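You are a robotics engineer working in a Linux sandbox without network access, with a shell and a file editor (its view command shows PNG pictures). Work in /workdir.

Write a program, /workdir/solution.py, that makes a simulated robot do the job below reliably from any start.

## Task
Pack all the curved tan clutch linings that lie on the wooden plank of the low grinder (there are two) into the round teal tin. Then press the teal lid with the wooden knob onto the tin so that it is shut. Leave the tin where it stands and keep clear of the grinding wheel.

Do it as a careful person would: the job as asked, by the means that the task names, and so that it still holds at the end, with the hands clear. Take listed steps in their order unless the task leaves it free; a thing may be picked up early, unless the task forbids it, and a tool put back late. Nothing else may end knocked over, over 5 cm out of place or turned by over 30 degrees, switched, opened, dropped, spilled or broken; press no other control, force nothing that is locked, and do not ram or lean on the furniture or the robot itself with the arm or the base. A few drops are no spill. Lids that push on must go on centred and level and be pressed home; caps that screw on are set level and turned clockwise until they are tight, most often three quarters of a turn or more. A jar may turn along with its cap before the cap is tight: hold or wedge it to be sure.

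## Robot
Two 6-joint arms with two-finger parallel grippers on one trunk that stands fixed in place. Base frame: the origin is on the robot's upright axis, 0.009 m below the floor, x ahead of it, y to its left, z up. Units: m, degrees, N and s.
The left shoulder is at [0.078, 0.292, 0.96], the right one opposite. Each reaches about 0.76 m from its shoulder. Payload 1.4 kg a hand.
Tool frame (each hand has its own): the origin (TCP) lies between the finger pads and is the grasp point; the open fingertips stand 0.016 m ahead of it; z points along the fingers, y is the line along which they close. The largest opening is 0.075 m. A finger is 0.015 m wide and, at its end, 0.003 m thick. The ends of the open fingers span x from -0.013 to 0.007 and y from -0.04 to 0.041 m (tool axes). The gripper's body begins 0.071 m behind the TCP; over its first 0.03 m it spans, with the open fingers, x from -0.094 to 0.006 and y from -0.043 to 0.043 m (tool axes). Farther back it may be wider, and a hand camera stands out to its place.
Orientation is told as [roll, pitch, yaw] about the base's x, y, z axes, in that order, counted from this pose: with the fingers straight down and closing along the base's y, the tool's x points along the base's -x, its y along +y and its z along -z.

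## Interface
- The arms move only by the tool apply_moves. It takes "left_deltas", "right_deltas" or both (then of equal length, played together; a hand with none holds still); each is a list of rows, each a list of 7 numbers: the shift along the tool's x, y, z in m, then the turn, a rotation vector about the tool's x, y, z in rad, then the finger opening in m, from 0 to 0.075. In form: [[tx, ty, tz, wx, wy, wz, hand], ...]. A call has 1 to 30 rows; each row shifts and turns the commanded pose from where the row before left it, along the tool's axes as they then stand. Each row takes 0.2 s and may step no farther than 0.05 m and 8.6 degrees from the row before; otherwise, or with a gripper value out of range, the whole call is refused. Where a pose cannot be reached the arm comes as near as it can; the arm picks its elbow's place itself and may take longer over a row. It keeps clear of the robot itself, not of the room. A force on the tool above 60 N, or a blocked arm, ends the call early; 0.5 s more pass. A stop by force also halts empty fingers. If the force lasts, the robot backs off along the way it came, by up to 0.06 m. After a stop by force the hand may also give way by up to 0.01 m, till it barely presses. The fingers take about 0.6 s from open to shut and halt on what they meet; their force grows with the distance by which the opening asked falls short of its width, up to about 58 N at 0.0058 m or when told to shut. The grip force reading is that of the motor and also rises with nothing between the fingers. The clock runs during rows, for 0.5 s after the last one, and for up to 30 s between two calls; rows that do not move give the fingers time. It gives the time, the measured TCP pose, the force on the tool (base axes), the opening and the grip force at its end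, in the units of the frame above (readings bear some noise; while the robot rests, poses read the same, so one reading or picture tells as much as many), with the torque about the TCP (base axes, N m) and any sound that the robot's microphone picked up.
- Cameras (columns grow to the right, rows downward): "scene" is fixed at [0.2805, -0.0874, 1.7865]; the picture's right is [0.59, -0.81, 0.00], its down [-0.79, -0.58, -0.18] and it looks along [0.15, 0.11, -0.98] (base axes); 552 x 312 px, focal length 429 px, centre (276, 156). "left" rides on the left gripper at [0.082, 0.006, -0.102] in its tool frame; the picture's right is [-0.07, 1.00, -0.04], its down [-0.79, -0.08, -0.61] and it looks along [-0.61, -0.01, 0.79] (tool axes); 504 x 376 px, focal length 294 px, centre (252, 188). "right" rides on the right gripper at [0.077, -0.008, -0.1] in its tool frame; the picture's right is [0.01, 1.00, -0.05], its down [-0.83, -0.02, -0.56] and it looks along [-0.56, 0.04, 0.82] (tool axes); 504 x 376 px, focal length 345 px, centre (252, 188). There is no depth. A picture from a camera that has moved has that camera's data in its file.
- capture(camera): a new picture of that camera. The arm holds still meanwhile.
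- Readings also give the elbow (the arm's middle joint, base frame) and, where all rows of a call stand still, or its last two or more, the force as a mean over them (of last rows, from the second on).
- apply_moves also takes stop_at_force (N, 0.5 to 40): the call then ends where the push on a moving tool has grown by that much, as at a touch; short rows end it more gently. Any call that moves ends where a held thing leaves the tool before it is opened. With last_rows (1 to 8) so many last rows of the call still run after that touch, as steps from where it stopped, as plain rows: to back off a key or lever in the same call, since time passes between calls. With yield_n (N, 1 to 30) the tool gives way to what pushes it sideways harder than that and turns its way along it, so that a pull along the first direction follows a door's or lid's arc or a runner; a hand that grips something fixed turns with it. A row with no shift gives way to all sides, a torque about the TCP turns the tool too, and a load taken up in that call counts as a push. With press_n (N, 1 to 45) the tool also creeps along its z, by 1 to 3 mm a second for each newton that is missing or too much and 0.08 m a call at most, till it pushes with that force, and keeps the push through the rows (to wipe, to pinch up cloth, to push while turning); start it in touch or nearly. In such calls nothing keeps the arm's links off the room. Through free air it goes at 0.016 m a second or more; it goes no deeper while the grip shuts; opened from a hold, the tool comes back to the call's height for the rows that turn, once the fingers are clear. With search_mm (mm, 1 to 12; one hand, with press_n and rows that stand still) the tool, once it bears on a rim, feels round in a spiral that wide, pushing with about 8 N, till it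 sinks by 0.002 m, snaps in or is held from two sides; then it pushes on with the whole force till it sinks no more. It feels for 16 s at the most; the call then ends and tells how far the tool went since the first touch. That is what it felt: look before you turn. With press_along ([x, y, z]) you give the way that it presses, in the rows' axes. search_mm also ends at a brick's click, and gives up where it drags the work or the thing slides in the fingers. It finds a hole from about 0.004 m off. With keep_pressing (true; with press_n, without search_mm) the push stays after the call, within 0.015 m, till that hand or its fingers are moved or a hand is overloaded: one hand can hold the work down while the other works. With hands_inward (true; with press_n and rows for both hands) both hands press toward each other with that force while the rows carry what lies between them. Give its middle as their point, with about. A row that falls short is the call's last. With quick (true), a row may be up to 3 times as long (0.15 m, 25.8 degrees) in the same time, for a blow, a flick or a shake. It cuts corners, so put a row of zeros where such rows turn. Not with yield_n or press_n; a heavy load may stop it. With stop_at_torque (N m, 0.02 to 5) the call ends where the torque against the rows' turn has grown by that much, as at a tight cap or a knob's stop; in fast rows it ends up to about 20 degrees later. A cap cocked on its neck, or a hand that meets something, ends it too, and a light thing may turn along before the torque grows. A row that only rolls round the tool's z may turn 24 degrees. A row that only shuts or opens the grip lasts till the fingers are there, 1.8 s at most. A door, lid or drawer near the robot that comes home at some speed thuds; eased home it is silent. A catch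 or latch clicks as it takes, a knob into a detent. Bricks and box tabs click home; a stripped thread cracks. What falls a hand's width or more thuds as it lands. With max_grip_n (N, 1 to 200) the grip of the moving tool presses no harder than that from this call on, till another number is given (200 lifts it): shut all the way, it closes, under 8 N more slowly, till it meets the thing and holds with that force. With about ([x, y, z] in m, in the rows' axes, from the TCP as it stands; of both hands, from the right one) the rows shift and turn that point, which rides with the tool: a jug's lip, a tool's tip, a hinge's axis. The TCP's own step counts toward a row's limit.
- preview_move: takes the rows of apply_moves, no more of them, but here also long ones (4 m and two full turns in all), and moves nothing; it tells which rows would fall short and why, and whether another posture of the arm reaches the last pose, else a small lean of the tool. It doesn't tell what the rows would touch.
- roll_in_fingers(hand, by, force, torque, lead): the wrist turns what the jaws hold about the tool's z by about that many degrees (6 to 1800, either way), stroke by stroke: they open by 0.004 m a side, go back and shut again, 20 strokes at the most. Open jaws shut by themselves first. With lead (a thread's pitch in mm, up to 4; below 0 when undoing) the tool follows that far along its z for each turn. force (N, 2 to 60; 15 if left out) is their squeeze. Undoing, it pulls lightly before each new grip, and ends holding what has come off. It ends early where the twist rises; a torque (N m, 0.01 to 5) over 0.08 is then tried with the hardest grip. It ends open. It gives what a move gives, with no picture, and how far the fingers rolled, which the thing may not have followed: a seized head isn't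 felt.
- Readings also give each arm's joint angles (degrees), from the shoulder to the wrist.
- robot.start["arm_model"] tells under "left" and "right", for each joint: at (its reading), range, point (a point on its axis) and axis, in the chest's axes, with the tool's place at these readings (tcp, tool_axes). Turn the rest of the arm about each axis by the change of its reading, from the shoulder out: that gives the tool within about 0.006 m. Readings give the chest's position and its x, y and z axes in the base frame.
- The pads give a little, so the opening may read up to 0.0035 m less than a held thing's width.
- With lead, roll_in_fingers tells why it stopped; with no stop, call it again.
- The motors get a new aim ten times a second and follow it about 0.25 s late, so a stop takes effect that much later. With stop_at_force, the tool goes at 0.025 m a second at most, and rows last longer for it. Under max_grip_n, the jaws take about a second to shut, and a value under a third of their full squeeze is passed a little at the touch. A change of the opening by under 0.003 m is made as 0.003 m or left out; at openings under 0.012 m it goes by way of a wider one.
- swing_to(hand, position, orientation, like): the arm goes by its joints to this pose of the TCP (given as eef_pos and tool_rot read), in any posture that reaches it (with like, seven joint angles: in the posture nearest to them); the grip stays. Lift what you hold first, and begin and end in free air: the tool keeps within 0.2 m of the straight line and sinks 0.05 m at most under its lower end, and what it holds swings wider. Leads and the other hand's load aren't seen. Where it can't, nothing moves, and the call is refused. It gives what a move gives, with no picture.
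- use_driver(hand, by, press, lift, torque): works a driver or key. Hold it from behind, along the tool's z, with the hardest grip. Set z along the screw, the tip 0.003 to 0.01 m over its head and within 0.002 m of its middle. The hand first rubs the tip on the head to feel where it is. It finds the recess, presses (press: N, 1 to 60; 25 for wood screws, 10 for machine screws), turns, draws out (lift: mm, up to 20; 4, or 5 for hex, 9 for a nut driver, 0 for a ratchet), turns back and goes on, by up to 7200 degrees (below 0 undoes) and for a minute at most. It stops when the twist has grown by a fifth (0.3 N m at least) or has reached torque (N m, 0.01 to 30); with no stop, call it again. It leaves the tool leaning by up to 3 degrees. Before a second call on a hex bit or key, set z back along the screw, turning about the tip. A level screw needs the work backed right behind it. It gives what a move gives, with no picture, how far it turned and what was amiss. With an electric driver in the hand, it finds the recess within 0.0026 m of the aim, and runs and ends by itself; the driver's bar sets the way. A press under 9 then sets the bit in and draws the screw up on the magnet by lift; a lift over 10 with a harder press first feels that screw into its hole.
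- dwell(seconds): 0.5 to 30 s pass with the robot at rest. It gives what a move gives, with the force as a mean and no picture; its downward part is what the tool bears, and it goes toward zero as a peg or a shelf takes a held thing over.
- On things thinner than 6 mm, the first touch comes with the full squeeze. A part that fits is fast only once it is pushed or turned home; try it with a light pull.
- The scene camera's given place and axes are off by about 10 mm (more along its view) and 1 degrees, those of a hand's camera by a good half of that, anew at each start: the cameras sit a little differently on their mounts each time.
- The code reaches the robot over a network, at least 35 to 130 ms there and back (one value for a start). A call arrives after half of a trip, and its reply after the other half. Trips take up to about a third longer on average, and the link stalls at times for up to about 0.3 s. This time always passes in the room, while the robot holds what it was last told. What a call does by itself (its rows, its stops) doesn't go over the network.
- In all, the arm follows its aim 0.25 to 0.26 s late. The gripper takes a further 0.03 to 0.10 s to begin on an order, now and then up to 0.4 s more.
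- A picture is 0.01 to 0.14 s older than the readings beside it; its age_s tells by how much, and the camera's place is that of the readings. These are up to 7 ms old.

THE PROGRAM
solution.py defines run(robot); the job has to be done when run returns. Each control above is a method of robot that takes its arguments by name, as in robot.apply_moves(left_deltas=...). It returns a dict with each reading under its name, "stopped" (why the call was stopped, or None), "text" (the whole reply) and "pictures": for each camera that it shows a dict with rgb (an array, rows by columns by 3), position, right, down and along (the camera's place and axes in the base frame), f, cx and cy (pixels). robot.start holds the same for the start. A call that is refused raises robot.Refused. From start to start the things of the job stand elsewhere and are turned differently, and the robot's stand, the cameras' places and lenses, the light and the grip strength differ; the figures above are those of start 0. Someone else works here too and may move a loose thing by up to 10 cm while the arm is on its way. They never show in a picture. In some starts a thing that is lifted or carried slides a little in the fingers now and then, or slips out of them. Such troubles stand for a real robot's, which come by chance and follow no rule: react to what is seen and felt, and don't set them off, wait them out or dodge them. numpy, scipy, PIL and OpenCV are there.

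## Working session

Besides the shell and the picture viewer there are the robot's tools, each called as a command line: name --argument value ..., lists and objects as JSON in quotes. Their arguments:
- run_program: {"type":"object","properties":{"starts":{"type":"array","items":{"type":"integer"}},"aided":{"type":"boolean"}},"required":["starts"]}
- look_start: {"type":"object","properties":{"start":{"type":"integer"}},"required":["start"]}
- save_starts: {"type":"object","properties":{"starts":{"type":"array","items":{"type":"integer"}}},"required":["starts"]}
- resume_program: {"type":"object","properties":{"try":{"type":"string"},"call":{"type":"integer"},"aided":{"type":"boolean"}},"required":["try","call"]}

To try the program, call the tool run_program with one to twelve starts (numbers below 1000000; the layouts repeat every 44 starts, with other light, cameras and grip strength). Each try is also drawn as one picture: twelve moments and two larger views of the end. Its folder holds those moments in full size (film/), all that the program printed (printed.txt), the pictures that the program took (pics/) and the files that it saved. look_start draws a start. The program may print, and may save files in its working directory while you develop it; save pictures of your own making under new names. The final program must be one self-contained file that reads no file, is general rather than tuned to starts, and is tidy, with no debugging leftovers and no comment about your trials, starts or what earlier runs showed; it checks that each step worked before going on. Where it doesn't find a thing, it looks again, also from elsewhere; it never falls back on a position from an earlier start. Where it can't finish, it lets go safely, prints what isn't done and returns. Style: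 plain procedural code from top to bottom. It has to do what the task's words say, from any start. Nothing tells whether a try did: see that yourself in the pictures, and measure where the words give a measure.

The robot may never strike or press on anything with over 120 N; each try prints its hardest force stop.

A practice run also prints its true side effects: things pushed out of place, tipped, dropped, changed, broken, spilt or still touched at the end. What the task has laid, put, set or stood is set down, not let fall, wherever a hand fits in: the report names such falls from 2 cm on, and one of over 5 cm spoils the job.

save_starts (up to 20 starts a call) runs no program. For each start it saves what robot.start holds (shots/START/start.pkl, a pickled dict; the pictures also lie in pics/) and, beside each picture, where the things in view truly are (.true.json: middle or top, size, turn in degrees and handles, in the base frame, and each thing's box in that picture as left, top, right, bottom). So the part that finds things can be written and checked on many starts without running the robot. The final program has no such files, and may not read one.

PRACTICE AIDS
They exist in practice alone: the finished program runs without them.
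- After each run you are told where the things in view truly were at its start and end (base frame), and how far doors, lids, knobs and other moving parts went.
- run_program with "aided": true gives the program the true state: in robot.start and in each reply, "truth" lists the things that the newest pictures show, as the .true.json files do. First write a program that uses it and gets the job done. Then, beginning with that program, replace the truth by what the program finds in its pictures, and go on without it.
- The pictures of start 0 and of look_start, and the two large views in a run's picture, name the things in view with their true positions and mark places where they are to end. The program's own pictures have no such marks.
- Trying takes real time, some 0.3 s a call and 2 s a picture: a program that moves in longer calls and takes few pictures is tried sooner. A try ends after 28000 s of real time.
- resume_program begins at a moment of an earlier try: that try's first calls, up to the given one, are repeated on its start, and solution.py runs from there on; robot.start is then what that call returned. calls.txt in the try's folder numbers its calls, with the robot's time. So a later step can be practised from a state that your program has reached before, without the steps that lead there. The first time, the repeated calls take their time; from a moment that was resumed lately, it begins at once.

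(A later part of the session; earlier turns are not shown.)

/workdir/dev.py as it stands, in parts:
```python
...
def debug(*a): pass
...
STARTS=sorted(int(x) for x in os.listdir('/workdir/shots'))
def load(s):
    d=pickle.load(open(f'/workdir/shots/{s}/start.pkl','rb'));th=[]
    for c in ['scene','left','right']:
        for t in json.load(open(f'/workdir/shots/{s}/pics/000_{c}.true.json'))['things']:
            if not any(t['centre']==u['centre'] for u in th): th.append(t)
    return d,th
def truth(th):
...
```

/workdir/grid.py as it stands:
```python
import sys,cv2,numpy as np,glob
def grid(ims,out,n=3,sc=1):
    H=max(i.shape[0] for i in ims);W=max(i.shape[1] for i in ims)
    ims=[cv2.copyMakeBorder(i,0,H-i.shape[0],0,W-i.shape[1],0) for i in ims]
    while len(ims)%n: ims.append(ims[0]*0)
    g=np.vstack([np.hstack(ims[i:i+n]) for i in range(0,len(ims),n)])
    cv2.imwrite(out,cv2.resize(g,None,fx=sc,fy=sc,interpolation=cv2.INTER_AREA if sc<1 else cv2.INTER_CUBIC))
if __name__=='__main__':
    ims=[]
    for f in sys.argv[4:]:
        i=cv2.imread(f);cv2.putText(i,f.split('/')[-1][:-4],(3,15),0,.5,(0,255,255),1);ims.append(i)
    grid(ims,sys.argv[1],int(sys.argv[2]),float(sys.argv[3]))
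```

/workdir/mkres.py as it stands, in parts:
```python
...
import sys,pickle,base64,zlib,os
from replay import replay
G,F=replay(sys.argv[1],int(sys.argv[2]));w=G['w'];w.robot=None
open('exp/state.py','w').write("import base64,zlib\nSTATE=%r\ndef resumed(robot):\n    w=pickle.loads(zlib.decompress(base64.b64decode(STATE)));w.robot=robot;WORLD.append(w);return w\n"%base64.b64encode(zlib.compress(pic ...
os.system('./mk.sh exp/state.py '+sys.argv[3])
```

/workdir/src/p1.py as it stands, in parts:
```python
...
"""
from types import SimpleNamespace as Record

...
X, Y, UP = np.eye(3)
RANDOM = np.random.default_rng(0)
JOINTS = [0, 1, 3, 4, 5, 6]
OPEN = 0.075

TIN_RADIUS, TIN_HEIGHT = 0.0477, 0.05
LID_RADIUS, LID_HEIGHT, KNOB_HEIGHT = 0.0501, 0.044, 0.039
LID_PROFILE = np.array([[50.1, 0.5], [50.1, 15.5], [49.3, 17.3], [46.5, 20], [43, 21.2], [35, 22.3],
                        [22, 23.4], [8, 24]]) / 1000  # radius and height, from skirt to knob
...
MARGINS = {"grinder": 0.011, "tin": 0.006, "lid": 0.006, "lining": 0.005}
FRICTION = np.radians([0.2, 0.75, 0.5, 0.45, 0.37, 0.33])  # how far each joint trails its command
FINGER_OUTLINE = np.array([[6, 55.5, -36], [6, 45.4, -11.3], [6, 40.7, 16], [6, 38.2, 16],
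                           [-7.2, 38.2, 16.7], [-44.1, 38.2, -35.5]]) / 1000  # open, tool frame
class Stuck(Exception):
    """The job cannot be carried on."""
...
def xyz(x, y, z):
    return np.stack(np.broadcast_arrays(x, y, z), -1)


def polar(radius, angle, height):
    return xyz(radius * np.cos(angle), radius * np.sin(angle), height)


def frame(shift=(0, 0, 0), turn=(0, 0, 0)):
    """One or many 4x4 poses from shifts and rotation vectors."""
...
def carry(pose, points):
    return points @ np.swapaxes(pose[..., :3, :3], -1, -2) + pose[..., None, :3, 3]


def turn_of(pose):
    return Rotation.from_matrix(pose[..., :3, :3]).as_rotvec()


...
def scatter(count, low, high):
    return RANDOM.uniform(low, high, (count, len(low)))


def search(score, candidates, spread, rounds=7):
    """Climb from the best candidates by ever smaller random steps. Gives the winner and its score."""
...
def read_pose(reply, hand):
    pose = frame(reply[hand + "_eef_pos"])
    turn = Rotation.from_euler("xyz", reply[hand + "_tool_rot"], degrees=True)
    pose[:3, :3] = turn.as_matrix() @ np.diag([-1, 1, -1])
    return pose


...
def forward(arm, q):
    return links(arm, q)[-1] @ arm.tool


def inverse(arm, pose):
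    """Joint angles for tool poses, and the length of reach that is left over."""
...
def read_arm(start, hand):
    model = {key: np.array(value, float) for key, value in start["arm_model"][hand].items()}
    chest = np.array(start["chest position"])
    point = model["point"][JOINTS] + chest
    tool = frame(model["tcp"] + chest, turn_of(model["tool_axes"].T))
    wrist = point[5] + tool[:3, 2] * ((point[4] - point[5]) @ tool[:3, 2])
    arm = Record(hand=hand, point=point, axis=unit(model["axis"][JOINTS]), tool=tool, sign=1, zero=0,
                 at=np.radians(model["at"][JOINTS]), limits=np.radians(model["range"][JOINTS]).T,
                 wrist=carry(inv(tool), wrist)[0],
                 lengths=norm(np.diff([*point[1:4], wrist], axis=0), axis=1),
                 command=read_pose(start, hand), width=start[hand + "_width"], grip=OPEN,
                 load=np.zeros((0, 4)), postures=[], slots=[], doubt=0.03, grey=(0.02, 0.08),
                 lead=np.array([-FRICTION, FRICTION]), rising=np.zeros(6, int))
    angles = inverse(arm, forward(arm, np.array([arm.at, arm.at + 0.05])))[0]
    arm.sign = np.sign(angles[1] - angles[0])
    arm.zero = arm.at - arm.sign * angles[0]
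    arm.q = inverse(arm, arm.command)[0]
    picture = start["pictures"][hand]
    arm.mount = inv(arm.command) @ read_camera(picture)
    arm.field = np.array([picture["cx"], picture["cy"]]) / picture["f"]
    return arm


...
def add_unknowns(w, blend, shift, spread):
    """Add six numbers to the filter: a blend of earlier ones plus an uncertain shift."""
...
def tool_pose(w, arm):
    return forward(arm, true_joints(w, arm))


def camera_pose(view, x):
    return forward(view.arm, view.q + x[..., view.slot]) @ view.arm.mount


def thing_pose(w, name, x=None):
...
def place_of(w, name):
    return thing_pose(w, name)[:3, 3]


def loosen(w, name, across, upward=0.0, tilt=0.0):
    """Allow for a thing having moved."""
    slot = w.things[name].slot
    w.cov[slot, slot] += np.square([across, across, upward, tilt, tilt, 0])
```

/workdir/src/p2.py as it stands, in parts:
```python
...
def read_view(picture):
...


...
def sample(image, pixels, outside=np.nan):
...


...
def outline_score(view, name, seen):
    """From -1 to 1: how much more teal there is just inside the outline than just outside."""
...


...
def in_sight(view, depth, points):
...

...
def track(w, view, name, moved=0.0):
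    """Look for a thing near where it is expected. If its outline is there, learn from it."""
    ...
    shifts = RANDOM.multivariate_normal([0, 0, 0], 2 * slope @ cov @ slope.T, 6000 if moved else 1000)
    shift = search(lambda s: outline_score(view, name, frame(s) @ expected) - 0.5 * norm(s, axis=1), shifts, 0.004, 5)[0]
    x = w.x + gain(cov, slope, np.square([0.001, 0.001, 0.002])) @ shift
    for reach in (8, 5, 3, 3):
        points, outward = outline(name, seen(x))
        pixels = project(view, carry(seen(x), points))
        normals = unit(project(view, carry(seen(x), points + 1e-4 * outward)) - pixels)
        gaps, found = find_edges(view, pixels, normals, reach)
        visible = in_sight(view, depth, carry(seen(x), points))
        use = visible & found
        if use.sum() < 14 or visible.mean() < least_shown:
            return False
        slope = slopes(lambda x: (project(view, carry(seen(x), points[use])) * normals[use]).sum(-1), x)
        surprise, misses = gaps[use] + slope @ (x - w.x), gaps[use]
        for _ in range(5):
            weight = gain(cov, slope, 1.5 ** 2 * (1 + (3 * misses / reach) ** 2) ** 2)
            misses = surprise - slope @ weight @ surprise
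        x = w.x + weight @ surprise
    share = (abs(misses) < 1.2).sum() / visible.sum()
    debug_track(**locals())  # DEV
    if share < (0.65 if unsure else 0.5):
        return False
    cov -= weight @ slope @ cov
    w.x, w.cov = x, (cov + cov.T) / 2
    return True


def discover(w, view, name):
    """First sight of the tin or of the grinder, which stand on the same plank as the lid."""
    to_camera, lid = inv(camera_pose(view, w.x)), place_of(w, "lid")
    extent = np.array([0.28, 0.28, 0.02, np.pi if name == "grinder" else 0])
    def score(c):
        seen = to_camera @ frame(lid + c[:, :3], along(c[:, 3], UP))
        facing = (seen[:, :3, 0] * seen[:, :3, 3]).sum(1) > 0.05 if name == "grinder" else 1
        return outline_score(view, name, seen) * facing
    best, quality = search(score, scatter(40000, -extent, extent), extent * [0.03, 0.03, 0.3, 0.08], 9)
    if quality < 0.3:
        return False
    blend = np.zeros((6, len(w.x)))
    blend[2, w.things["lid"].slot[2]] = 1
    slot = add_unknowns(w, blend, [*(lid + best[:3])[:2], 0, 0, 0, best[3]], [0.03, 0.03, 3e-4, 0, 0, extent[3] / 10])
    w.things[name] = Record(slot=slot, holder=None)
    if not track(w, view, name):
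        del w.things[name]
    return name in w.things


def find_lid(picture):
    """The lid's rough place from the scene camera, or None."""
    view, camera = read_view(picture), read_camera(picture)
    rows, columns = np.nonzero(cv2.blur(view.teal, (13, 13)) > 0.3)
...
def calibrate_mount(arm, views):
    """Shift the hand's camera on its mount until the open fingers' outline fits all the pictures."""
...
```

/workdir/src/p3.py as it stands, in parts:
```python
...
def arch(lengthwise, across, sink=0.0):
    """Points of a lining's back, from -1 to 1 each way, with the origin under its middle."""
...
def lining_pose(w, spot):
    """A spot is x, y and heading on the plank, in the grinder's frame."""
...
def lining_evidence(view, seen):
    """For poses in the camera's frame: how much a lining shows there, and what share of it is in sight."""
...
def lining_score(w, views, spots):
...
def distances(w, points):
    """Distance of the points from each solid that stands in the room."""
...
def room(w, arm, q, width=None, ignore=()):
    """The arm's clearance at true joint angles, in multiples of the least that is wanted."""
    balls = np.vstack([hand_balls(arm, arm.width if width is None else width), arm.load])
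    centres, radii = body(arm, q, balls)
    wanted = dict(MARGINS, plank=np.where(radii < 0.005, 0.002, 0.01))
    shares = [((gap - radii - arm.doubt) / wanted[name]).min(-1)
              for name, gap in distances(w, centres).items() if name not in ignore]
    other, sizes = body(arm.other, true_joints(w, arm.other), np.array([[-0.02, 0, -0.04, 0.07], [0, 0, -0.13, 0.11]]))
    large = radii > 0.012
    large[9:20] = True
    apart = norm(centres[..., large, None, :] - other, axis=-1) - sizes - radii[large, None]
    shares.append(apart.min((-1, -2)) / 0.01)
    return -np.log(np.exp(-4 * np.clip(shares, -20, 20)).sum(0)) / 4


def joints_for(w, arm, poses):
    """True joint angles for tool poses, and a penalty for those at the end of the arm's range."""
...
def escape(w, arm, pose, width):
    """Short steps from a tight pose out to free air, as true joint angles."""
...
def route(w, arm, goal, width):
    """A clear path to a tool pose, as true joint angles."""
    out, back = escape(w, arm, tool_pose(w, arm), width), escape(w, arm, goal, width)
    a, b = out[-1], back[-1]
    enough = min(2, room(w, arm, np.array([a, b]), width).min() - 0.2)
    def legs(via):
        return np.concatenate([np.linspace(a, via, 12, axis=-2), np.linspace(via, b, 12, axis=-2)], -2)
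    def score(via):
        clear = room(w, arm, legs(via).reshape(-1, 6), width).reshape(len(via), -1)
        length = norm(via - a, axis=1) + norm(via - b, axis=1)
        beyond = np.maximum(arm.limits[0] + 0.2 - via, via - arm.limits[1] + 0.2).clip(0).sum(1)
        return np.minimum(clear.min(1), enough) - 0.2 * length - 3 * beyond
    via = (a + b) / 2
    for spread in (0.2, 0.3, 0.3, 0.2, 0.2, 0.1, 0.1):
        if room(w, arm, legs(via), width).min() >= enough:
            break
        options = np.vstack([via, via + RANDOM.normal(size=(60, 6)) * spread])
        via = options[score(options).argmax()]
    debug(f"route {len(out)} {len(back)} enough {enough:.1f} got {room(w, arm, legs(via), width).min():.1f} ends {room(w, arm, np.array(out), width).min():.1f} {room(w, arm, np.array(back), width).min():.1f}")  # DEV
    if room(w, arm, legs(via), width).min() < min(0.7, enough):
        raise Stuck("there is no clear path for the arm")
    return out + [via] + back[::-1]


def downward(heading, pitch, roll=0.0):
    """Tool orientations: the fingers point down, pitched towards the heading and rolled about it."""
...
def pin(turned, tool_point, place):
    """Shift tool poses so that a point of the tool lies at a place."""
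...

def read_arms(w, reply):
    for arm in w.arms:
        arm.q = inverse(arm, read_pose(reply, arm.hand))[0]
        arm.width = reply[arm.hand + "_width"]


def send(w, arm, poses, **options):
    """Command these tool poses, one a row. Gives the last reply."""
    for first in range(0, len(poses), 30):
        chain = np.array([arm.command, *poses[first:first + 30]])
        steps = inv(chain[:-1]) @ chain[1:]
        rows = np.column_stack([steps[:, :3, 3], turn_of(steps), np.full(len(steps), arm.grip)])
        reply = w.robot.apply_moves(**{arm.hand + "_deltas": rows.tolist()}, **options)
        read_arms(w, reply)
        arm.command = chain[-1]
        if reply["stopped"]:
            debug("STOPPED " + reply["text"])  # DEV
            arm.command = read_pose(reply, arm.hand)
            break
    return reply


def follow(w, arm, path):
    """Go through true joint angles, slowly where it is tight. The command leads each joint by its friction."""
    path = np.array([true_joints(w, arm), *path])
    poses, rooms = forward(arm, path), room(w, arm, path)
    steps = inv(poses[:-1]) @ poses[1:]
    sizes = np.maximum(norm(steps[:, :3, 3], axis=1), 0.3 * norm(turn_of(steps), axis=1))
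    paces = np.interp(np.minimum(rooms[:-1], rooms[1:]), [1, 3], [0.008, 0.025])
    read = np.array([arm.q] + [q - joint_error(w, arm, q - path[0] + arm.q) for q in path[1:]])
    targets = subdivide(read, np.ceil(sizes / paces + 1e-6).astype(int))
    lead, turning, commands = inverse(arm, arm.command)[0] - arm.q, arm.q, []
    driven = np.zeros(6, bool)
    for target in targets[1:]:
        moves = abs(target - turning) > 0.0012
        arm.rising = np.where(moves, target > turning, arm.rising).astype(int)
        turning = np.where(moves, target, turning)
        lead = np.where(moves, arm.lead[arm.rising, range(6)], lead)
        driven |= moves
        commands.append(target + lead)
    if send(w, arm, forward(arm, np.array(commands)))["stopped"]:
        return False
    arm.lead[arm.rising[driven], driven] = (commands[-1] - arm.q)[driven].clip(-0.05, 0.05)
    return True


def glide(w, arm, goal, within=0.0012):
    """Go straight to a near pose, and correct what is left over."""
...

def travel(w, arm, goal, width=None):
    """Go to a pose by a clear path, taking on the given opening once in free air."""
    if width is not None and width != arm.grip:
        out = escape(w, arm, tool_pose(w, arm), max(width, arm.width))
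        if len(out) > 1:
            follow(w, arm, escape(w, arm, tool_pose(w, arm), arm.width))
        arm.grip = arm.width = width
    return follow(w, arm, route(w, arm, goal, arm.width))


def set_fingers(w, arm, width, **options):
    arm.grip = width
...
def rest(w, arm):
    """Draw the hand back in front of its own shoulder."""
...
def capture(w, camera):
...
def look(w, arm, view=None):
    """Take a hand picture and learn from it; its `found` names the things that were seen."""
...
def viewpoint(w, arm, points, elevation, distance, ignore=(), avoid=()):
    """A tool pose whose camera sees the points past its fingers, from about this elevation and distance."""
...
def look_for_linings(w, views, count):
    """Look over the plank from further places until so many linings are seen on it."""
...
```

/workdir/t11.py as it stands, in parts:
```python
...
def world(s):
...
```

```bash
cd /workdir && for s in 7 3; do grep -E "own lid|watch lid|look (left|right)" runs/010_start$s/dbg.txt | sed -n 8,20p | cut -c1-150; done; python3 grid.py view/a.png 2 1.2 runs/010_start7/v030_left.jpg runs/010_start7/v036_left.jpg runs/010_start3/v028_left.jpg runs/010_start3/v033_left.jpg
```

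```text
[21 t=41] look left ['lid'] hand shift [1.8 6.7 0.7] lid:0.82/49/0.29
[30 t=53] look left ['grinder', 'lid', 'tin'] hand shift [ 2.5  0.  -1.4] grinder:0.95/19/0.25 tin:0.66/32/0.28 lid:0.85/61/0.19
[30 t=53] own lid-rim [4.  0.4 8.6] tilt [-0.6  0.2] F=[4.5, -2.1, -5.0] T=[0.06, 0.11, -0.05] lead=[ 0.29 -1.46  0.41 -1.13  0.55  0.51] w=0.0203 []
[31 t=53] look right ['grinder', 'lid', 'tin'] hand shift [ 0.1  0.1 -0.2] grinder:0.79/19/0.20 tin:0.83/64/0.21 lid:0.86/58/0.43
[31 t=53] watch lid-rim [3.6 0.7 8.9] tilt [-0.4  0.1] F=[4.5, -2.1, -5.0] T=[0.06, 0.11, -0.05] lead=[ 0.29 -1.46  0.41 -1.13  0.55  0.51] w=0.0203 [
[36 t=57] look left ['grinder', 'lid', 'tin'] hand shift [-0.1 -1.5  0.8] grinder:1.00/17/0.16 tin:0.74/34/0.37 lid:0.85/61/0.30
[36 t=57] own lid-rim [ 0.7 -0.8  4.5] tilt [-0.4 -0. ] F=[0.7, -0.5, 0.7] T=[-0.01, 0.03, -0.03] lead=[-0.12  0.25  0.58 -0.48  0.1  -0.2 ] w=0.0203 
[37 t=57] look right ['grinder', 'lid', 'tin'] hand shift [ 0.   0.1 -0.1] grinder:0.79/19/0.19 tin:0.81/64/0.21 lid:0.81/59/0.42
[37 t=57] watch lid-rim [ 0.6 -0.7  4.6] tilt [-0.3 -0.1] F=[0.7, -0.5, 0.7] T=[-0.01, 0.03, -0.03] lead=[-0.12  0.25  0.58 -0.48  0.1  -0.2 ] w=0.020
[42 t=61] look right ['grinder', 'lid', 'tin'] hand shift [-0.1 -0.   0.1] grinder:0.79/19/0.19 tin:0.58/64/0.20 lid:0.57/63/0.77
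[42 t=61] watch lid-rim [-0.8  0.2  1.3] tilt [ 0.1 -0.1] F=[4.3, -2.6, -4.1] T=[0.02, 0.05, -0.07] lead=[-0.1  -1.47  0.57 -0.81 -0.01  0.2 ] w=0.020
[44 t=62] look right ['grinder', 'lid', 'tin'] hand shift [0. 0. 0.] grinder:0.79/19/0.19 tin:0.58/64/0.26 lid:0.52/62/0.34
[44 t=62] watch lid-rim [ 0.2 -0.7 -1. ] tilt [-0.3 -0.4] F=[-6.9, 4.7, 5.0] T=[-0.06, -0.01, 0.0] lead=[-0.1   0.63 -0.28 -0.47  0.1   0.15] w=0.0203
[21 t=39] look left ['lid'] hand shift [ 0.1  4.2 -1.8] lid:0.96/46/0.26
[28 t=50] look left ['lid'] hand shift [ 0.5 -0.9 -0.4] lid:0.85/53/0.20
[28 t=50] own lid-rim [ 2.6 -2.8 13. ] tilt [-0.9  0.3] F=[0.0, 0.4, -2.8] T=[0.02, 0.09, -0.08] lead=[-0.13 -1.45 -0.32 -1.03  0.15  0.17] w=0.0205 [
[29 t=50] look right ['grinder', 'lid', 'tin'] hand shift [-0.1 -0.3 -0.4] grinder:0.97/36/0.20 tin:0.92/64/0.21 lid:0.95/62/0.21
[29 t=50] watch lid-rim [ 4.4 -1.5 14. ] tilt [-0.9  0.3] F=[0.0, 0.4, -2.8] T=[0.02, 0.09, -0.08] lead=[-0.13 -1.45 -0.32 -1.03  0.15  0.17] w=0.0205
[33 t=53] look left ['lid'] hand shift [-0.   0.1 -0.1] lid:0.72/54/0.21
[33 t=53] own lid-rim [0.2 0.3 4.6] tilt [-0.2 -0.1] F=[4.2, -1.7, -1.8] T=[0.0, 0.02, -0.05] lead=[ 0.17  0.81  0.41 -0.73  0.46 -0.05] w=0.0205 []
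[34 t=53] look right ['grinder', 'lid', 'tin'] hand shift [-0.1 -0.1  0. ] grinder:0.97/35/0.18 tin:0.78/64/0.20 lid:0.94/62/0.20
[34 t=53] watch lid-rim [-0.5  1.6  3.8] tilt [-0.  -0.2] F=[4.2, -1.7, -1.8] T=[0.0, 0.02, -0.05] lead=[ 0.17  0.81  0.41 -0.73  0.46 -0.05] w=0.0205
[39 t=57] look right ['grinder', 'lid', 'tin'] hand shift [0. 0. 0.] grinder:0.97/34/0.19 tin:0.61/62/0.20 lid:0.69/62/0.21
[39 t=57] watch lid-rim [-1.7  1.4  0.6] tilt [ 0.1 -0.1] F=[0.3, 0.3, 1.5] T=[0.06, 0.03, -0.06] lead=[ 0.22  0.65  0.05 -0.12  0.19  0.19] w=0.0205 
[41 t=58] look right ['grinder', 'lid', 'tin'] hand shift [ 0. -0. -0.] grinder:0.97/34/0.20 tin:0.62/64/0.19 lid:0.68/62/0.20
[41 t=58] watch lid-rim [0.3 0.2 0. ] tilt [-0.3 -0.1] F=[-5.1, 3.1, 3.4] T=[0.01, -0.01, -0.05] lead=[ 0.18  0.9  -0.07 -0.29  0.16  0.17] w=0.0205 [
```

View /workdir/view/a.png

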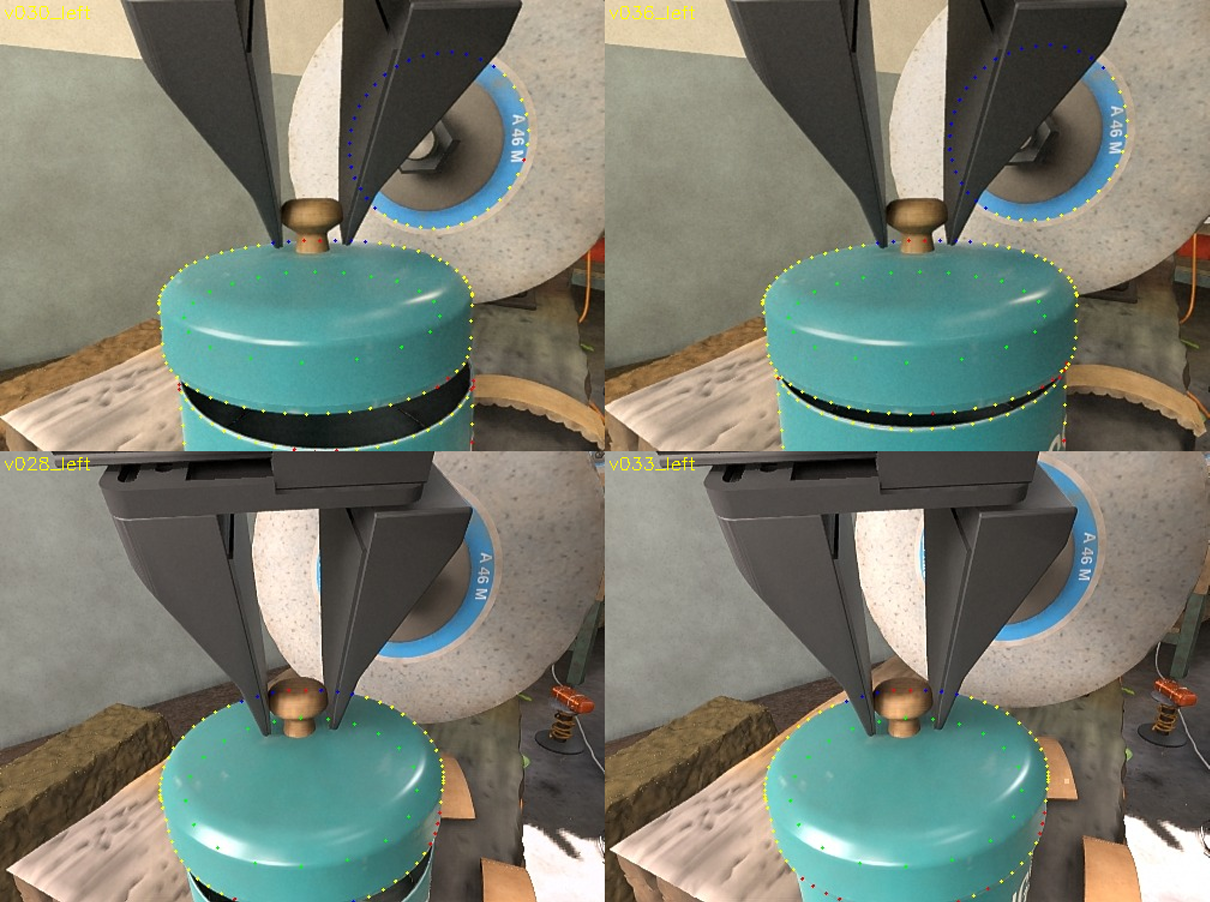

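```bash
cd /workdir && cat t11.py; cat > t20.py <<'E'
from dev import *
exec(open('t11.py').read().split('if __name__')[0]) if '__name__' in open('t11.py').read() else None
for s in STARTS:
    d,th=load(s);r=truth(th);G=frame(r['grinder'][:3],r['grinder'][3:])
    L=sorted([(*(carry(inv(G),l[None,:3])[0,:2]*1000).round().astype(int).tolist(),int(np.degrees(l[3]-r['grinder'][5])%180)) for l in r['lin']])
    print(s,r['grinder'][:3].round(2),int(np.degrees(r['grinder'][5])),L)
E
python3 t20.py
```

```text
from dev import *
def world(s):
    d,th=load(s);T=truth(th);w=Record(x=np.zeros(0),cov=np.zeros((0,0)),things={},arms=[read_arm(d,h) for h in['left','right']],linings=[])
    for n in['lid','tin','grinder']: w.things[n]=Record(slot=add_unknowns(w,np.zeros((6,len(w.x))),T[n],0),holder=None)
    for a,b in zip(w.arms,w.arms[::-1]): a.other=b;a.doubt=0;a.q=inverse(a,pin(downward(0,0),[0,0,0],a.point[0]+[.28,0,-.03]))[0]
    G=inv(thing_pose(w,'grinder'))
    w.linings=sorted([np.r_[carry(G,q[:3])[0,:2],(q[3]-T['grinder'][5]+np.pi/2)%np.pi-np.pi/2] for q in T['lin']],key=lambda s:s[0])
    return w
if __name__=='__main__':
  for s in STARTS[int(sys.argv[1])::2]:
    w=world(s);row='';t=time.time()
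    for spot in w.linings:
        r=[(*plan_pinch(w,a,spot,wd),a,wd) for a in w.arms for wd in(.036,.046,.058)];g,q,a,wd=max(r,key=lambda r:r[1])
        C,rad=body(a,inverse(a,pinch_pose(w,spot,g,wd))[0],hand_balls(a,wd));D={k[:3]:int((v-rad).min()*1000) for k,v in distances(w,C).items()}
        row+=f" | ({spot[0]*1000:4.0f},{spot[1]*1000:4.0f},{np.degrees(spot[2]):4.0f}) {a.hand[0]} {wd} q={q:5.2f} psi{(np.degrees(g[0])+90)%180-90:4.0f} th{np.degrees(g[1]):4.0f} ro{np.degrees(g[2]):4.0f} s{g[3]*1000:3.0f} w{D['gri']:3d} t{D['tin']:3d} l{D['lin']:2d}"
    print(f'{s:2d}',row,round(time.time()-t))
0 [ 0.59 -0.12  0.56] -58 [(-129, -66, 165), (-51, 7, 51)]
1 [ 0.57 -0.14  0.56] -62 [(-124, -73, 160), (-42, -45, 47)]
2 [ 0.54 -0.03  0.55] -55 [(-133, -68, 162), (-50, -38, 67)]
3 [ 0.54 -0.1   0.55] -59 [(-119, -70, 0), (-35, -38, 17)]
4 [ 0.61 -0.17  0.55] -64 [(-143, -74, 158), (-44, -60, 169)]
5 [ 0.61 -0.16  0.56] -60 [(-143, -68, 169), (-56, -37, 37)]
6 [ 0.62 -0.08  0.55] -51 [(-128, -75, 157), (-46, -23, 79)]
7 [ 0.58 -0.16  0.55] -62 [(-145, -73, 157), (-67, -51, 91)]
8 [ 0.57 -0.05  0.55] -52 [(-126, -69, 4), (-53, -35, 19)]
9 [ 0.63 -0.06  0.54] -56 [(-121, -71, 161), (-45, -24, 149)]
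10 [ 0.58 -0.18  0.54] -65 [(-119, -69, 169), (-42, -53, 154)]
11 [ 0.57 -0.13  0.55] -63 [(-143, -68, 149), (-40, -42, 3)]
12 [ 0.58 -0.12  0.55] -57 [(-137, -71, 163), (-36, -35, 26)]
13 [ 0.53 -0.06  0.56] -58 [(-130, -67, 167), (-47, -16, 99)]
14 [ 0.54 -0.05  0.55] -52 [(-120, -64, 1), (-47, -42, 60)]
15 [ 0.59 -0.04  0.55] -51 [(-139, -70, 161), (-41, -34, 49)]
16 [ 0.6  -0.09  0.56] -58 [(-136, -65, 168), (-46, -35, 42)]
17 [ 0.61 -0.15  0.54] -59 [(-137, -74, 155), (-51, -53, 155)]
18 [ 0.6  -0.18  0.54] -63 [(-135, -65, 168), (-39, -43, 151)]
19 [ 0.55 -0.08  0.55] -57 [(-144, -66, 170), (-42, -23, 17)]
20 [ 0.62 -0.12  0.56] -57 [(-144, -66, 165), (-39, -26, 131)]
21 [ 0.6  -0.14  0.54] -58 [(-128, -68, 168), (-46, 5, 84)]
22 [ 0.6  -0.14  0.55] -59 [(-127, -69, 163), (-37, -31, 140)]
23 [ 0.55 -0.14  0.55] -60 [(-122, -72, 158), (-50, -25, 14)]
24 [ 0.61 -0.06  0.56] -55 [(-117, -67, 168), (-50, -30, 107)]
25 [ 0.54 -0.17  0.55] -63 [(-128, -73, 154), (-31, 61, 119)]
26 [ 0.6  -0.14  0.56] -63 [(-128, -68, 166), (-56, -44, 100)]
27 [ 0.56 -0.08  0.55] -52 [(-122, -68, 167), (-55, -1, 111)]
28 [ 0.6  -0.06  0.55] -52 [(-136, -64, 168), (-51, -30, 67)]
29 [ 0.52 -0.14  0.55] -64 [(-145, -70, 161), (-27, -56, 33)]
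30 [ 0.59 -0.05  0.56] -57 [(-133, -68, 171), (-51, -37, 32)]
31 [ 0.6  -0.19  0.56] -63 [(-142, -63, 165), (-55, -45, 168)]
32 [ 0.62 -0.12  0.55] -59 [(-143, -64, 162), (-66, -22, 68)]
33 [ 0.58 -0.09  0.54] -55 [(-143, -65, 166), (-33, -45, 159)]
34 [ 0.62 -0.08  0.54] -52 [(-136, -62, 168), (-61, -10, 59)]
35 [ 0.52 -0.18  0.56] -63 [(-139, -68, 169), (-44, -48, 158)]
36 [ 0.53 -0.11  0.56] -61 [(-128, -72, 162), (-58, -3, 61)]
37 [ 0.58 -0.12  0.55] -63 [(-125, -66, 173), (-46, -35, 70)]
39 [ 0.54 -0.16  0.56] -59 [(-118, -75, 157), (-47, -47, 156)]
40 [ 0.53 -0.08  0.56] -59 [(-114, -71, 161), (-51, -19, 45)]
41 [ 0.61 -0.11  0.56] -57 [(-136, -63, 168), (-60, -28, 80)]
42 [ 0.61 -0.12  0.55] -59 [(-136, -65, 168), (-59, -44, 12)]
43 [ 0.55 -0.09  0.55] -61 [(-126, -69, 165), (-38, -40, 21)]
```

```bash
cd /workdir && cp -r src src_old1 && python3 - <<'E'
import re
def sub(f,a,b):
    s=open(f).read();assert s.count(a)==1,(f,a,s.count(a));open(f,'w').write(s.replace(a,b))
def fun(f,name,new):
    s=open(f).read();m=re.search(r'^def %s\(.*?(?=^def |^# ---|\Z)'%name,s,re.S|re.M);open(f,'w').write(s[:m.start()]+(new.strip('\n')+'\n\n\n' if new else '')+s[m.end():])
open('ed.py','w').write('''import re
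def sub(f,a,b):
    f='/workdir/src/'+f+'.py';s=open(f).read();assert s.count(a)==1,(f,a,s.count(a));open(f,'w').write(s.replace(a,b))
def fun(f,name,new):
    f='/workdir/src/'+f+'.py';s=open(f).read();m=re.search(r'^def %s\\(.*?(?=^def |^# ---|\\Z)'%name,s,re.S|re.M);open(f,'w').write(s[:m.start()]+(new.strip('\\n')+'\\n\\n\\n' if new else '')+s[m.end():])
''')
E
cat > e_.py <<'E'
from ed import *
sub('p1','FINGER_OUTLINE =','STIFFNESS = np.array([80, 80, 80, 14, 10, 10])  # N m for each rad by which a command leads its joint\nFINGER_OUTLINE =')
sub('p1','OPEN = 0.075\n','OPEN = 0.075\nTRUNK_RADIUS = 0.17\n')
sub('p1','LID_PROFILE =','LID_HOME = -0.014  # height of the shut lid\'s lower edge over the tin\'s rim\nLID_PROFILE =')
sub('p1','load=np.zeros((0, 4)),','load=NO_LOAD, source=None,')
sub('p1','JOINTS = [0','NO_LOAD = np.zeros((0, 4))\nJOINTS = [0')
sub('p2','''        visible = in_sight(view, depth, carry(seen(x), points))
''','''        merged = sample(view.teal, pixels + 3 * normals, 0) > 0.6
        visible = in_sight(view, depth, carry(seen(x), points)) & (found | ~merged)
''')
sub('p2','''    if share < (0.65 if unsure else 0.5):
        return False
''','''    nearest = min([norm((thing_pose(w, name, x) - thing_pose(w, other, x))[:3, 3]) for other in w.things
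                   if other not in (name, "grinder")], default=1)
    if share < (0.6 if unsure else 0.5) or moved and nearest < 0.085:
        return False
''')
fun('p2','discover','''
def discover(w, view, name):
    """Search for a thing whose place is unknown. The tin and the grinder stand level with the others."""
    beside = "tin" if "tin" in w.things else "lid"
    to_camera, near = inv(camera_pose(view, w.x)), place_of(w, beside) + (0.03 if name == "lid" else 0) * UP
    extent = np.array({"lid": [0.2, 0.2, 0.035, 0.5, 0.5, 0], "tin": [0.28, 0.28, 0.02, 0, 0, 0],
                       "grinder": [0.28, 0.28, 0.02, 0, 0, np.pi]}[name])
    def score(c):
        seen = to_camera @ frame(near + c[:, :3], c[:, 3:])
        facing = (seen[:, :3, 0] * seen[:, :3, 3]).sum(1) > 0.05 if name == "grinder" else 1
        return outline_score(view, name, seen) * facing
    best, quality = search(score, scatter(40000, -extent, extent), extent * [0.03, 0.03, 0.3, 0.3, 0.3, 0.08], 9)
    if quality < 0.3:
        return False
    blend, spread = np.zeros((6, len(w.x))), extent * [0.1, 0.1, 0.6, 0.3, 0.3, 0.1]
    best[:3] += near
    if name != "lid":
        blend[2, w.things[beside].slot[2]], best[2], spread[2] = 1, 0, 3e-4
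    w.things[name] = Record(slot=add_unknowns(w, blend, best, spread), holder=None)
    if not track(w, view, name):
        del w.things[name]
    return name in w.things
''')
sub('p3','''    shares.append(apart.min((-1, -2)) / 0.01)
''','''    shares.append(apart.min((-1, -2)) / 0.02)
    shares.append((norm(centres[..., :2], axis=-1) - radii - TRUNK_RADIUS).min(-1) / 0.012)
''')
sub('p3','''    if room(w, arm, legs(via), width).min() < min(0.7, enough):
        raise Stuck("there is no clear path for the arm")
    return out + [via] + back[::-1]
''','''    return out + [via] + back[::-1] if room(w, arm, legs(via), width).min() >= min(0.7, enough) else None
''')
sub('p3','"""A clear path to a tool pose, as true joint angles."""','"""A clear path to a tool pose, as true joint angles, or None."""')
fun('p3','read_arms','''
def take_readings(w, reply):
    for arm in w.arms:
        arm.q = inverse(arm, read_pose(reply, arm.hand))[0]
        arm.width = reply[arm.hand + "_width"]
    w.heard += str(reply.get("heard") or "")
''')
fun('p3','send','''
def send(w, arm, poses, **options):
    """Command these tool poses, one a row. If they are cut short, the arm is told to stay where it is."""
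    for first in range(0, len(poses), 30):
        chain = np.array([arm.command, *poses[first:first + 30]])
        steps = inv(chain[:-1]) @ chain[1:]
        rows = np.column_stack([steps[:, :3, 3], turn_of(steps), np.full(len(steps), arm.grip)])
        reply = w.robot.apply_moves(**{arm.hand + "_deltas": rows.tolist()}, **options)
        take_readings(w, reply)
        arm.command = chain[-1]
        if reply.get("heard"): debug(f"HEARD {reply['heard']}")  # DEV
        if reply["stopped"] or "out of reach" in reply["text"]:
            debug(f"STOPPED {reply['stopped']} {[l for l in reply['text'].splitlines() if 'out of reach' in l]}")  # DEV
            arm.command = read_pose(reply, arm.hand)
            with suppress(w.robot.Refused):
                take_readings(w, w.robot.swing_to(hand=arm.hand, position=reply[arm.hand + "_eef_pos"],
                                                  orientation=reply[arm.hand + "_tool_rot"],
                                                  like=reply[arm.hand + "_joint angles"]))
            return False
    return True
''')
sub('p1','from types import','from contextlib import suppress\nfrom types import')
sub('p3','if send(w, arm, forward(arm, np.array(commands)))["stopped"]:','if not send(w, arm, forward(arm, np.array(commands))):')
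fun('p3','travel','''
def travel(w, arm, goal, width=None):
    """Go to a pose by a clear path, taking on the given opening once in free air."""
    if width is not None and width != arm.grip:
        out = escape(w, arm, tool_pose(w, arm), arm.width)
        if len(out) > 1 and not follow(w, arm, out):
            return False
        arm.grip = arm.width = width
    path = route(w, arm, goal, arm.width)
    return path is not None and follow(w, arm, path)
''')
fun('p3','survey','''
def look_around(w, views, wanted):
    """Look from one new place after another until each of the wanted things has been seen twice."""
    eyes, first = [], len(views)
    for arm in (w.arms[0], w.arms[0], w.arms[1]) * 3:
        middle = np.mean([place_of(w, name) for name in w.things], 0)
        around = middle + polar(0.13, np.arange(8)[:, None] * np.pi / 4, [0, 0.1]).reshape(-1, 3)
        rest(w, arm.other)
        travel(w, arm, viewpoint(w, arm, around, 0.8, 0.36, ("grinder", "tin", "lid"), eyes), OPEN)
        views.append(look(w, arm))
        eyes.append(camera_pose(views[-1], w.x)[:3, 3])
        if all(sum(name in view.found for view in views[first:]) > 1 for name in wanted):
            return
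    raise Stuck("could not find the " + ", ".join(wanted))


def survey(w):
    """Calibrate both hand cameras, and find the lid, the tin and the grinder."""
    for arm in w.arms:
        rest(w, arm)
        calibrate_mount(arm, [read_view(w.robot.start["pictures"][arm.hand]), read_view(capture(w, arm.hand))])
    place = find_lid(capture(w, "scene"))
    if place is None:
        raise Stuck("the lid was not found")
    slot = add_unknowns(w, np.zeros((6, 0)), [*place, 0, 0, 0], [0.025, 0.025, 0.05, 0, 0, 0])
    w.things["lid"] = Record(slot=slot, holder=None)
    views = []
    look_around(w, views, ["lid", "tin", "grinder"])
    return views
''')
E
python3 e_.py
cat > src/p4.py <<'E'
# ---------------------------------------------------------------- packing the linings

PINCH = np.array([-0.001, 0, 0.008])  # where the fingertips meet a lining, in the tool frame


def pinch_pose(w, spot, grasp, width):
    """Tool poses for grasps: heading against the lining, pitch, roll, and shift along and across it."""
    heading, pitch, roll, lengthwise, across = grasp.T
    turned = downward(heading, pitch, roll)
    tips = xyz([0.006, 0.006, -0.007, -0.007], np.array([1, -1, 1, -1]) * (width / 2 + 0.002), 0.016)
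    height = 0.003 - carry(turned, tips - PINCH)[..., 2].min(-1)
    return lining_pose(w, spot) @ pin(turned, PINCH, xyz(lengthwise, across, height))


def plan_pinch(w, arm, spot, width):
    """The best grasp of a lining with this arm and opening."""
    def score(grasps):
        pose = pinch_pose(w, spot, grasps, width)
        q, strain = joints_for(w, arm, pose)
        above = joints_for(w, arm, frame(0.012 * UP) @ pose)[0]
        clear = np.minimum(room(w, arm, q, width), room(w, arm, above, width) + 0.2)
        return (np.minimum(clear, 1.3) - strain - 0.6 * np.sin(grasps[:, 0]) ** 2 - 0.1 * grasps[:, 1] ** 2
                - (grasps[:, 2] * (width + 0.02) / 0.02) ** 4 - (grasps[:, 3] / 0.025) ** 2 - (grasps[:, 4] / 0.01) ** 2)
    grasps = scatter(4000, [-np.pi, -0.5, -0.25, -0.008, 0], [np.pi, 1.4, 0.25, 0.008, 0])
    grasps = grasps[np.argsort(joints_for(w, arm, pinch_pose(w, spot, grasps, width))[1] > 0.5, kind="stable")[:700]]
    grasp, quality = search(score, grasps, [0.1, 0.1, 0.06, 0.003, 0.001], 6)
    return Record(arm=arm, spot=spot, width=width, grasp=grasp, quality=quality)


def best_of(plans):
    return max(plans, key=lambda plan: plan.quality)


def best_pinch(w, spots):
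    return best_of(plan_pinch(w, arm, spot, width) for spot in spots for arm in w.arms for width in (0.036, 0.052))


def swung(spot, end, turn):
    """Where a lining lies once one end (-1 or 1) has been pushed round the foot at its other end."""
    return spot + polar(end * 0.029, spot[2] + turn, turn) - polar(end * 0.029, spot[2], 0)


def push_poses(w, spot, grasp, end, turn):
    """The shut fingers' way: from a start beside the lining's end along that end's arc."""
    touching = grasp * [1, 1, 1, 1, 0] - [0, 0, 0, 0, np.sign(end * turn) * 0.016]
    return np.array([pinch_pose(w, spot, grasp, 0)] + [
        pinch_pose(w, swung(spot, end, part), touching - [part, 0, 0, 0, 0], 0) for part in np.linspace(0, turn, 5)[1:]])


def plan_push(w, arm, spot, end, turn):
    """The best way for this arm to swing a lining's end round by so much."""
    def score(grasps):
        q, strain = joints_for(w, arm, push_poses(w, spot, grasps, end, turn))
        clear = np.min([room(w, arm, q[0], 0)] + [room(w, arm, q[i], 0, ["lining"]) for i in (2, 4)], 0)
        return np.minimum(clear, 1.3) - strain.max(0) - 0.2 * (grasps[:, 1:3] ** 2).sum(1) - 3 * abs(grasps[:, 4])
    start = [end * 0.02, -np.sign(end * turn) * 0.025]
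    grasps = scatter(4000, [-np.pi, -0.5, -0.7, *start], [np.pi, 1.4, 0.7, *start])
    grasps = grasps[np.argsort(joints_for(w, arm, pinch_pose(w, spot, grasps, 0))[1] > 0.5, kind="stable")[:500]]
    grasp, quality = search(score, grasps, [0.15, 0.1, 0.1, 0, 0.002], 4)
    return Record(arm=arm, spot=spot, width=0, grasp=grasp, quality=quality, end=end, turn=turn)


def best_push(w, spot):
    """The push that leaves a hemmed-in lining easiest to grasp."""
    linings, plans = w.linings, [Record(quality=-9)]
    for end in (-1, 1):
        for turn in (-1.3, -0.9, -0.5, 0.5, 0.9, 1.3):
            spots = np.array([swung(spot, end, part) for part in np.linspace(0, turn, 5)[1:]])
            corners = carry(lining_pose(w, spots), arch([-1, -1, 1, 1], [-1, 1, -1, 1]))
            gaps = distances(w, corners)
            if min(gaps["tin"].min(), gaps["lid"].min()) < 0.003 or gaps["plank"].max() > 0.004:
                continue
            plan = best_of(plan_push(w, arm, spot, end, turn) for arm in w.arms)
            if plan.quality > best_of(plans).quality:
                w.linings = [spots[-1]] + [other for other in linings if other is not spot]
                debug(f"push {end} {turn} {plan.arm.hand} {plan.quality:.2f}")  # DEV
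                plan.quality = min(plan.quality, best_pinch(w, spots[-1:]).quality) - 0.05 * abs(turn)
                debug(f"  then {plan.quality:.2f}")  # DEV
                w.linings = linings
                plans.append(plan)
    return best_of(plans)


def reach_lining(w, views, plan):
    """Bring the fingertips down beside a lining, unless a close look shows that it is no longer there."""
    arm = plan.arm
    rest(w, arm.other)
    if not travel(w, arm, frame(0.012 * UP) @ pinch_pose(w, plan.spot, plan.grasp, plan.width), plan.width):
        return False
    view = look(w, arm)
    spots = plan.spot + RANDOM.normal(size=(400, 3)) * [0.002, 0.002, 0.03]
    evidence, share = lining_evidence(view, inv(camera_pose(view, w.x)) @ lining_pose(w, spots))
    debug(f"close look {evidence.max():.2f} of {share.mean():.2f}")  # DEV
    if evidence.max() < 0.35 * (share.mean() - 0.1):
        return False
    plan.spot[:] = search(lambda s: lining_score(w, views + [view], s), spots, [0.001, 0.001, 0.04], 4)[0]
    debug(f"refined {plan.spot}")  # DEV
    return glide(w, arm, pinch_pose(w, plan.spot, plan.grasp, plan.width), 0.0015)


def push_lining(w, views, plan):
    if reach_lining(w, views, plan):
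        poses = push_poses(w, plan.spot, plan.grasp, plan.end, plan.turn)
        plan.spot[:] = swung(plan.spot, plan.end, plan.turn)
        follow(w, plan.arm, inverse(plan.arm, poses[[1, 2, 3, 4]])[0])
        look(w, plan.arm)  # DEV
        follow(w, plan.arm, inverse(plan.arm, frame(0.008 * UP) @ poses[[3]])[0])


def holds(arm):
    return arm.grip == 0 and 0.012 < arm.width < 0.036


def pick_lining(w, views, plan):
    arm = plan.arm
    if not reach_lining(w, views, plan):
        return False
    look(w, arm)  # DEV
    set_fingers(w, arm, 0, max_grip_n=30)
    debug(f"width {arm.width}")  # DEV
    if not holds(arm):
        set_fingers(w, arm, plan.width)
        return False
    squared = swung(plan.spot, -plan.grasp[3] / 0.029, np.arctan(np.tan(plan.grasp[0])))
    back = arch(np.linspace(-0.95, 0.95, 7)[:, None], [-0.8, 0.8], 0.002).reshape(-1, 3)
    arm.source = tool_pose(w, arm)
    arm.load = np.column_stack([carry(inv(arm.source) @ lining_pose(w, squared), back), np.full(len(back), 0.002)])
    w.linings = [spot for spot in w.linings if spot is not plan.spot]
    look(w, arm)  # DEV
    return True


def let_go(w, arm):
    arm.load = NO_LOAD
    set_fingers(w, arm, max(arm.width, 0.02) + 0.012)


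def lay_in_tin(w, arm, floor):
    """Lower the held lining until it is at the given height in the tin. Tells whether it was let go there."""
    lining = arm.load[:, :3]
    def poses(c):
        return pin(downward(*c.T[:3]), lining.mean(0), place_of(w, "tin") + c[..., 3:])
    def score(c):
        q, strain = joints_for(w, arm, poses(c))
        points = carry(poses(c), lining) - place_of(w, "tin")
        inside = (TIN_RADIUS - 0.004 - norm(points[..., :2], axis=-1).max(1)) / MARGINS["tin"]
        clear = np.minimum(room(w, arm, q, 0.032), room(w, arm, joints_for(w, arm, raised @ poses(c))[0], 0.032))
        return (np.minimum(np.minimum(clear, inside), 1.6) - strain - 60 * c[:, 5]
                - 300 * np.maximum(floor - points[..., 2].min(1), 0) - 0.05 * norm(q - arm.q, axis=1))
    raised = frame((TIN_HEIGHT + 0.014 - floor) * UP)
    for _ in range(4):
        options = scatter(2000, [-2.5, -0.3, -0.3, 0, 0, 0.015], [2.5, 0.9, 0.3, 0, 0, 0.035])
        best, quality = search(score, options, [0.15, 0.1, 0.1, 0.003, 0.003, 0.003])
        debug(f"lay {best} {quality:.2f}")  # DEV
        tin = place_of(w, "tin")
        if not holds(arm):
            break
        if travel(w, arm, raised @ poses(best)):
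            look(w, arm)
            if (norm(place_of(w, "tin") - tin) < 0.01 and glide(w, arm, raised @ poses(best), 0.003)
                    and glide(w, arm, poses(best), 0.003) and holds(arm)):
                look(w, arm)  # DEV
                let_go(w, arm)
                glide(w, arm, raised @ poses(best), 0.01)
                loosen(w, "tin", 0.001)
                look(w, arm)  # DEV
                return True
    put_back(w, arm)
    return False


def put_back(w, arm):
    """Set down what the hand still holds where it was picked up."""
    if holds(arm):
        travel(w, arm, frame(0.002 * UP) @ arm.source)
    let_go(w, arm)


def pack_linings(w, views):
    for _ in range(10):
        look_for_linings(w, views, 2 - w.packed)
        if not w.linings:
            break
        pinch = best_pinch(w, w.linings)
        debug(f"pinch {pinch.spot} {pinch.arm.hand} {pinch.width} {pinch.grasp} {pinch.quality:.2f}")  # DEV
        push = best_push(w, pinch.spot) if pinch.quality < 0.6 else pinch
        if push.quality > pinch.quality + 0.1:
            debug(f"PUSH {push.arm.hand} {push.end} {push.turn} {push.grasp} {push.quality:.2f}")  # DEV
            push_lining(w, views, push)
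        elif pick_lining(w, views, pinch):
            w.packed += lay_in_tin(w, pinch.arm, 0.007 + 0.006 * w.packed)
        if w.packed == 2:
            return
        views = []
    raise Stuck("a lining could not be found or picked up")


E
cat > t21.py <<'E'
from t11 import *
for s in [int(x) for x in sys.argv[1:]]:
    w=world(s);w.linings=w.linings[1:];t=time.time();p=best_pinch(w,w.linings);sp=p.spot
    row=f"{s} ({sp[0]*1000:.0f},{sp[1]*1000:.0f},{np.degrees(sp[2]):.0f}) pinch {p.arm.hand[0]} {p.width} q={p.quality:.2f} {np.degrees(p.grasp[:3]).round()} {p.grasp[3]*1000:.0f}"
    if p.quality<0.6:
        u=best_push(w,sp);row+=f" push {u.quality:.2f}"
        if u.quality>-9: n=swung(sp,u.end,u.turn);row+=f" {u.arm.hand[0]} {u.end} {u.turn} {np.degrees(u.grasp[:3]).round()} {u.grasp[4]*1000:.0f} -> ({n[0]*1000:.0f},{n[1]*1000:.0f},{np.degrees(n[2]):.0f})"
    print(row,round(time.time()-t))
E
export OMP_NUM_THREADS=1 OPENBLAS_NUM_THREADS=1; python3 t21.py 0 9 10 18 19 20 22 4 > o0.txt & python3 t21.py 23 25 27 33 35 36 39 21 > o1.txt; wait; cat o0.txt o1.txt
```

```text
0 (-51,7,52) pinch r 0.036 q=-0.12 [20. 77.  5.] -8 push -0.24 r -1 0.5 [ 51.  16. -20.] 24 -> (-38,1,80) 20
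9 (-45,-24,-30) pinch l 0.052 q=-0.49 [36. 50. -7.] -8 push 0.14 r -1 1.3 [136.  47. -31.] 31 -> (-41,-59,44) 31
10 (-42,-53,-25) pinch r 0.036 q=0.35 [164.   4. -15.] -6 push 0.79 r -1 0.5 [168.  22. -39.] 30 -> (-45,-68,3) 20
18 (-39,-43,-28) pinch r 0.036 q=0.04 [23. 48. 14.] -5 push 0.47 r -1 0.5 [139.  34. -31.] 30 -> (-43,-57,0) 26
19 (-42,-23,18) pinch l 0.052 q=0.35 [40. 80.  4.] -12 push 0.49 l 1 0.5 [-104.  -23.   43.] -26 -> (-50,-11,46) 27
20 (-39,-26,-48) pinch r 0.052 q=-0.53 [124.  67.  -9.] -11 push -0.08 r -1 1.3 [153.  42. -33.] 23 -> (-46,-61,26) 30
22 (-37,-31,-39) pinch r 0.052 q=-0.75 [115.  62. -10.] -11 push 0.14 r -1 1.3 [149.  36. -36.] 29 -> (-38,-66,35) 30
4 (-44,-60,-10) pinch r 0.052 q=0.88 [34. 61.  9.] 3 2
23 (-50,-25,15) pinch r 0.036 q=0.04 [30. 68. 11.] -2 push 0.26 r 1 0.5 [ 67.  60. -36.] -30 -> (-57,-12,43) 36
25 (-31,61,-60) pinch r 0.036 q=-0.71 [140.  32. -15.] -16 push -0.31 r -1 0.9 [137.  33. -20.] 20 -> (-45,40,-9) 29
27 (-55,-1,-68) pinch r 0.036 q=0.17 [155.  66. -10.] 4 push 0.10 l 1 -0.5 [-25. -25.  38.] 29 -> (-69,-3,-97) 24
33 (-33,-45,-20) pinch l 0.036 q=0.05 [22. 49. 12.] -7 push 0.59 r -1 0.5 [124.  38. -33.] 32 -> (-35,-59,8) 20
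35 (-44,-48,-21) pinch l 0.036 q=0.37 [20. 47. 13.] -5 push 0.57 r -1 0.5 [134.  33. -26.] 28 -> (-45,-62,7) 24
36 (-58,-3,62) pinch l 0.036 q=0.32 [10. 77.  5.] -6 push -0.09 r -1 0.5 [ 76.  39. -34.] 23 -> (-44,-6,90) 15
39 (-47,-47,-23) pinch r 0.036 q=0.46 [13. 47. 13.] -4 push 0.67 r -1 0.5 [121.  47. -24.] 33 -> (-49,-61,5) 23
21 (-46,5,85) pinch r 0.036 q=0.55 [-9. 76. -8.] -9 push -0.23 r -1 -0.5 [ -7.  65. -26.] -23 -> (-60,10,56) 16
```

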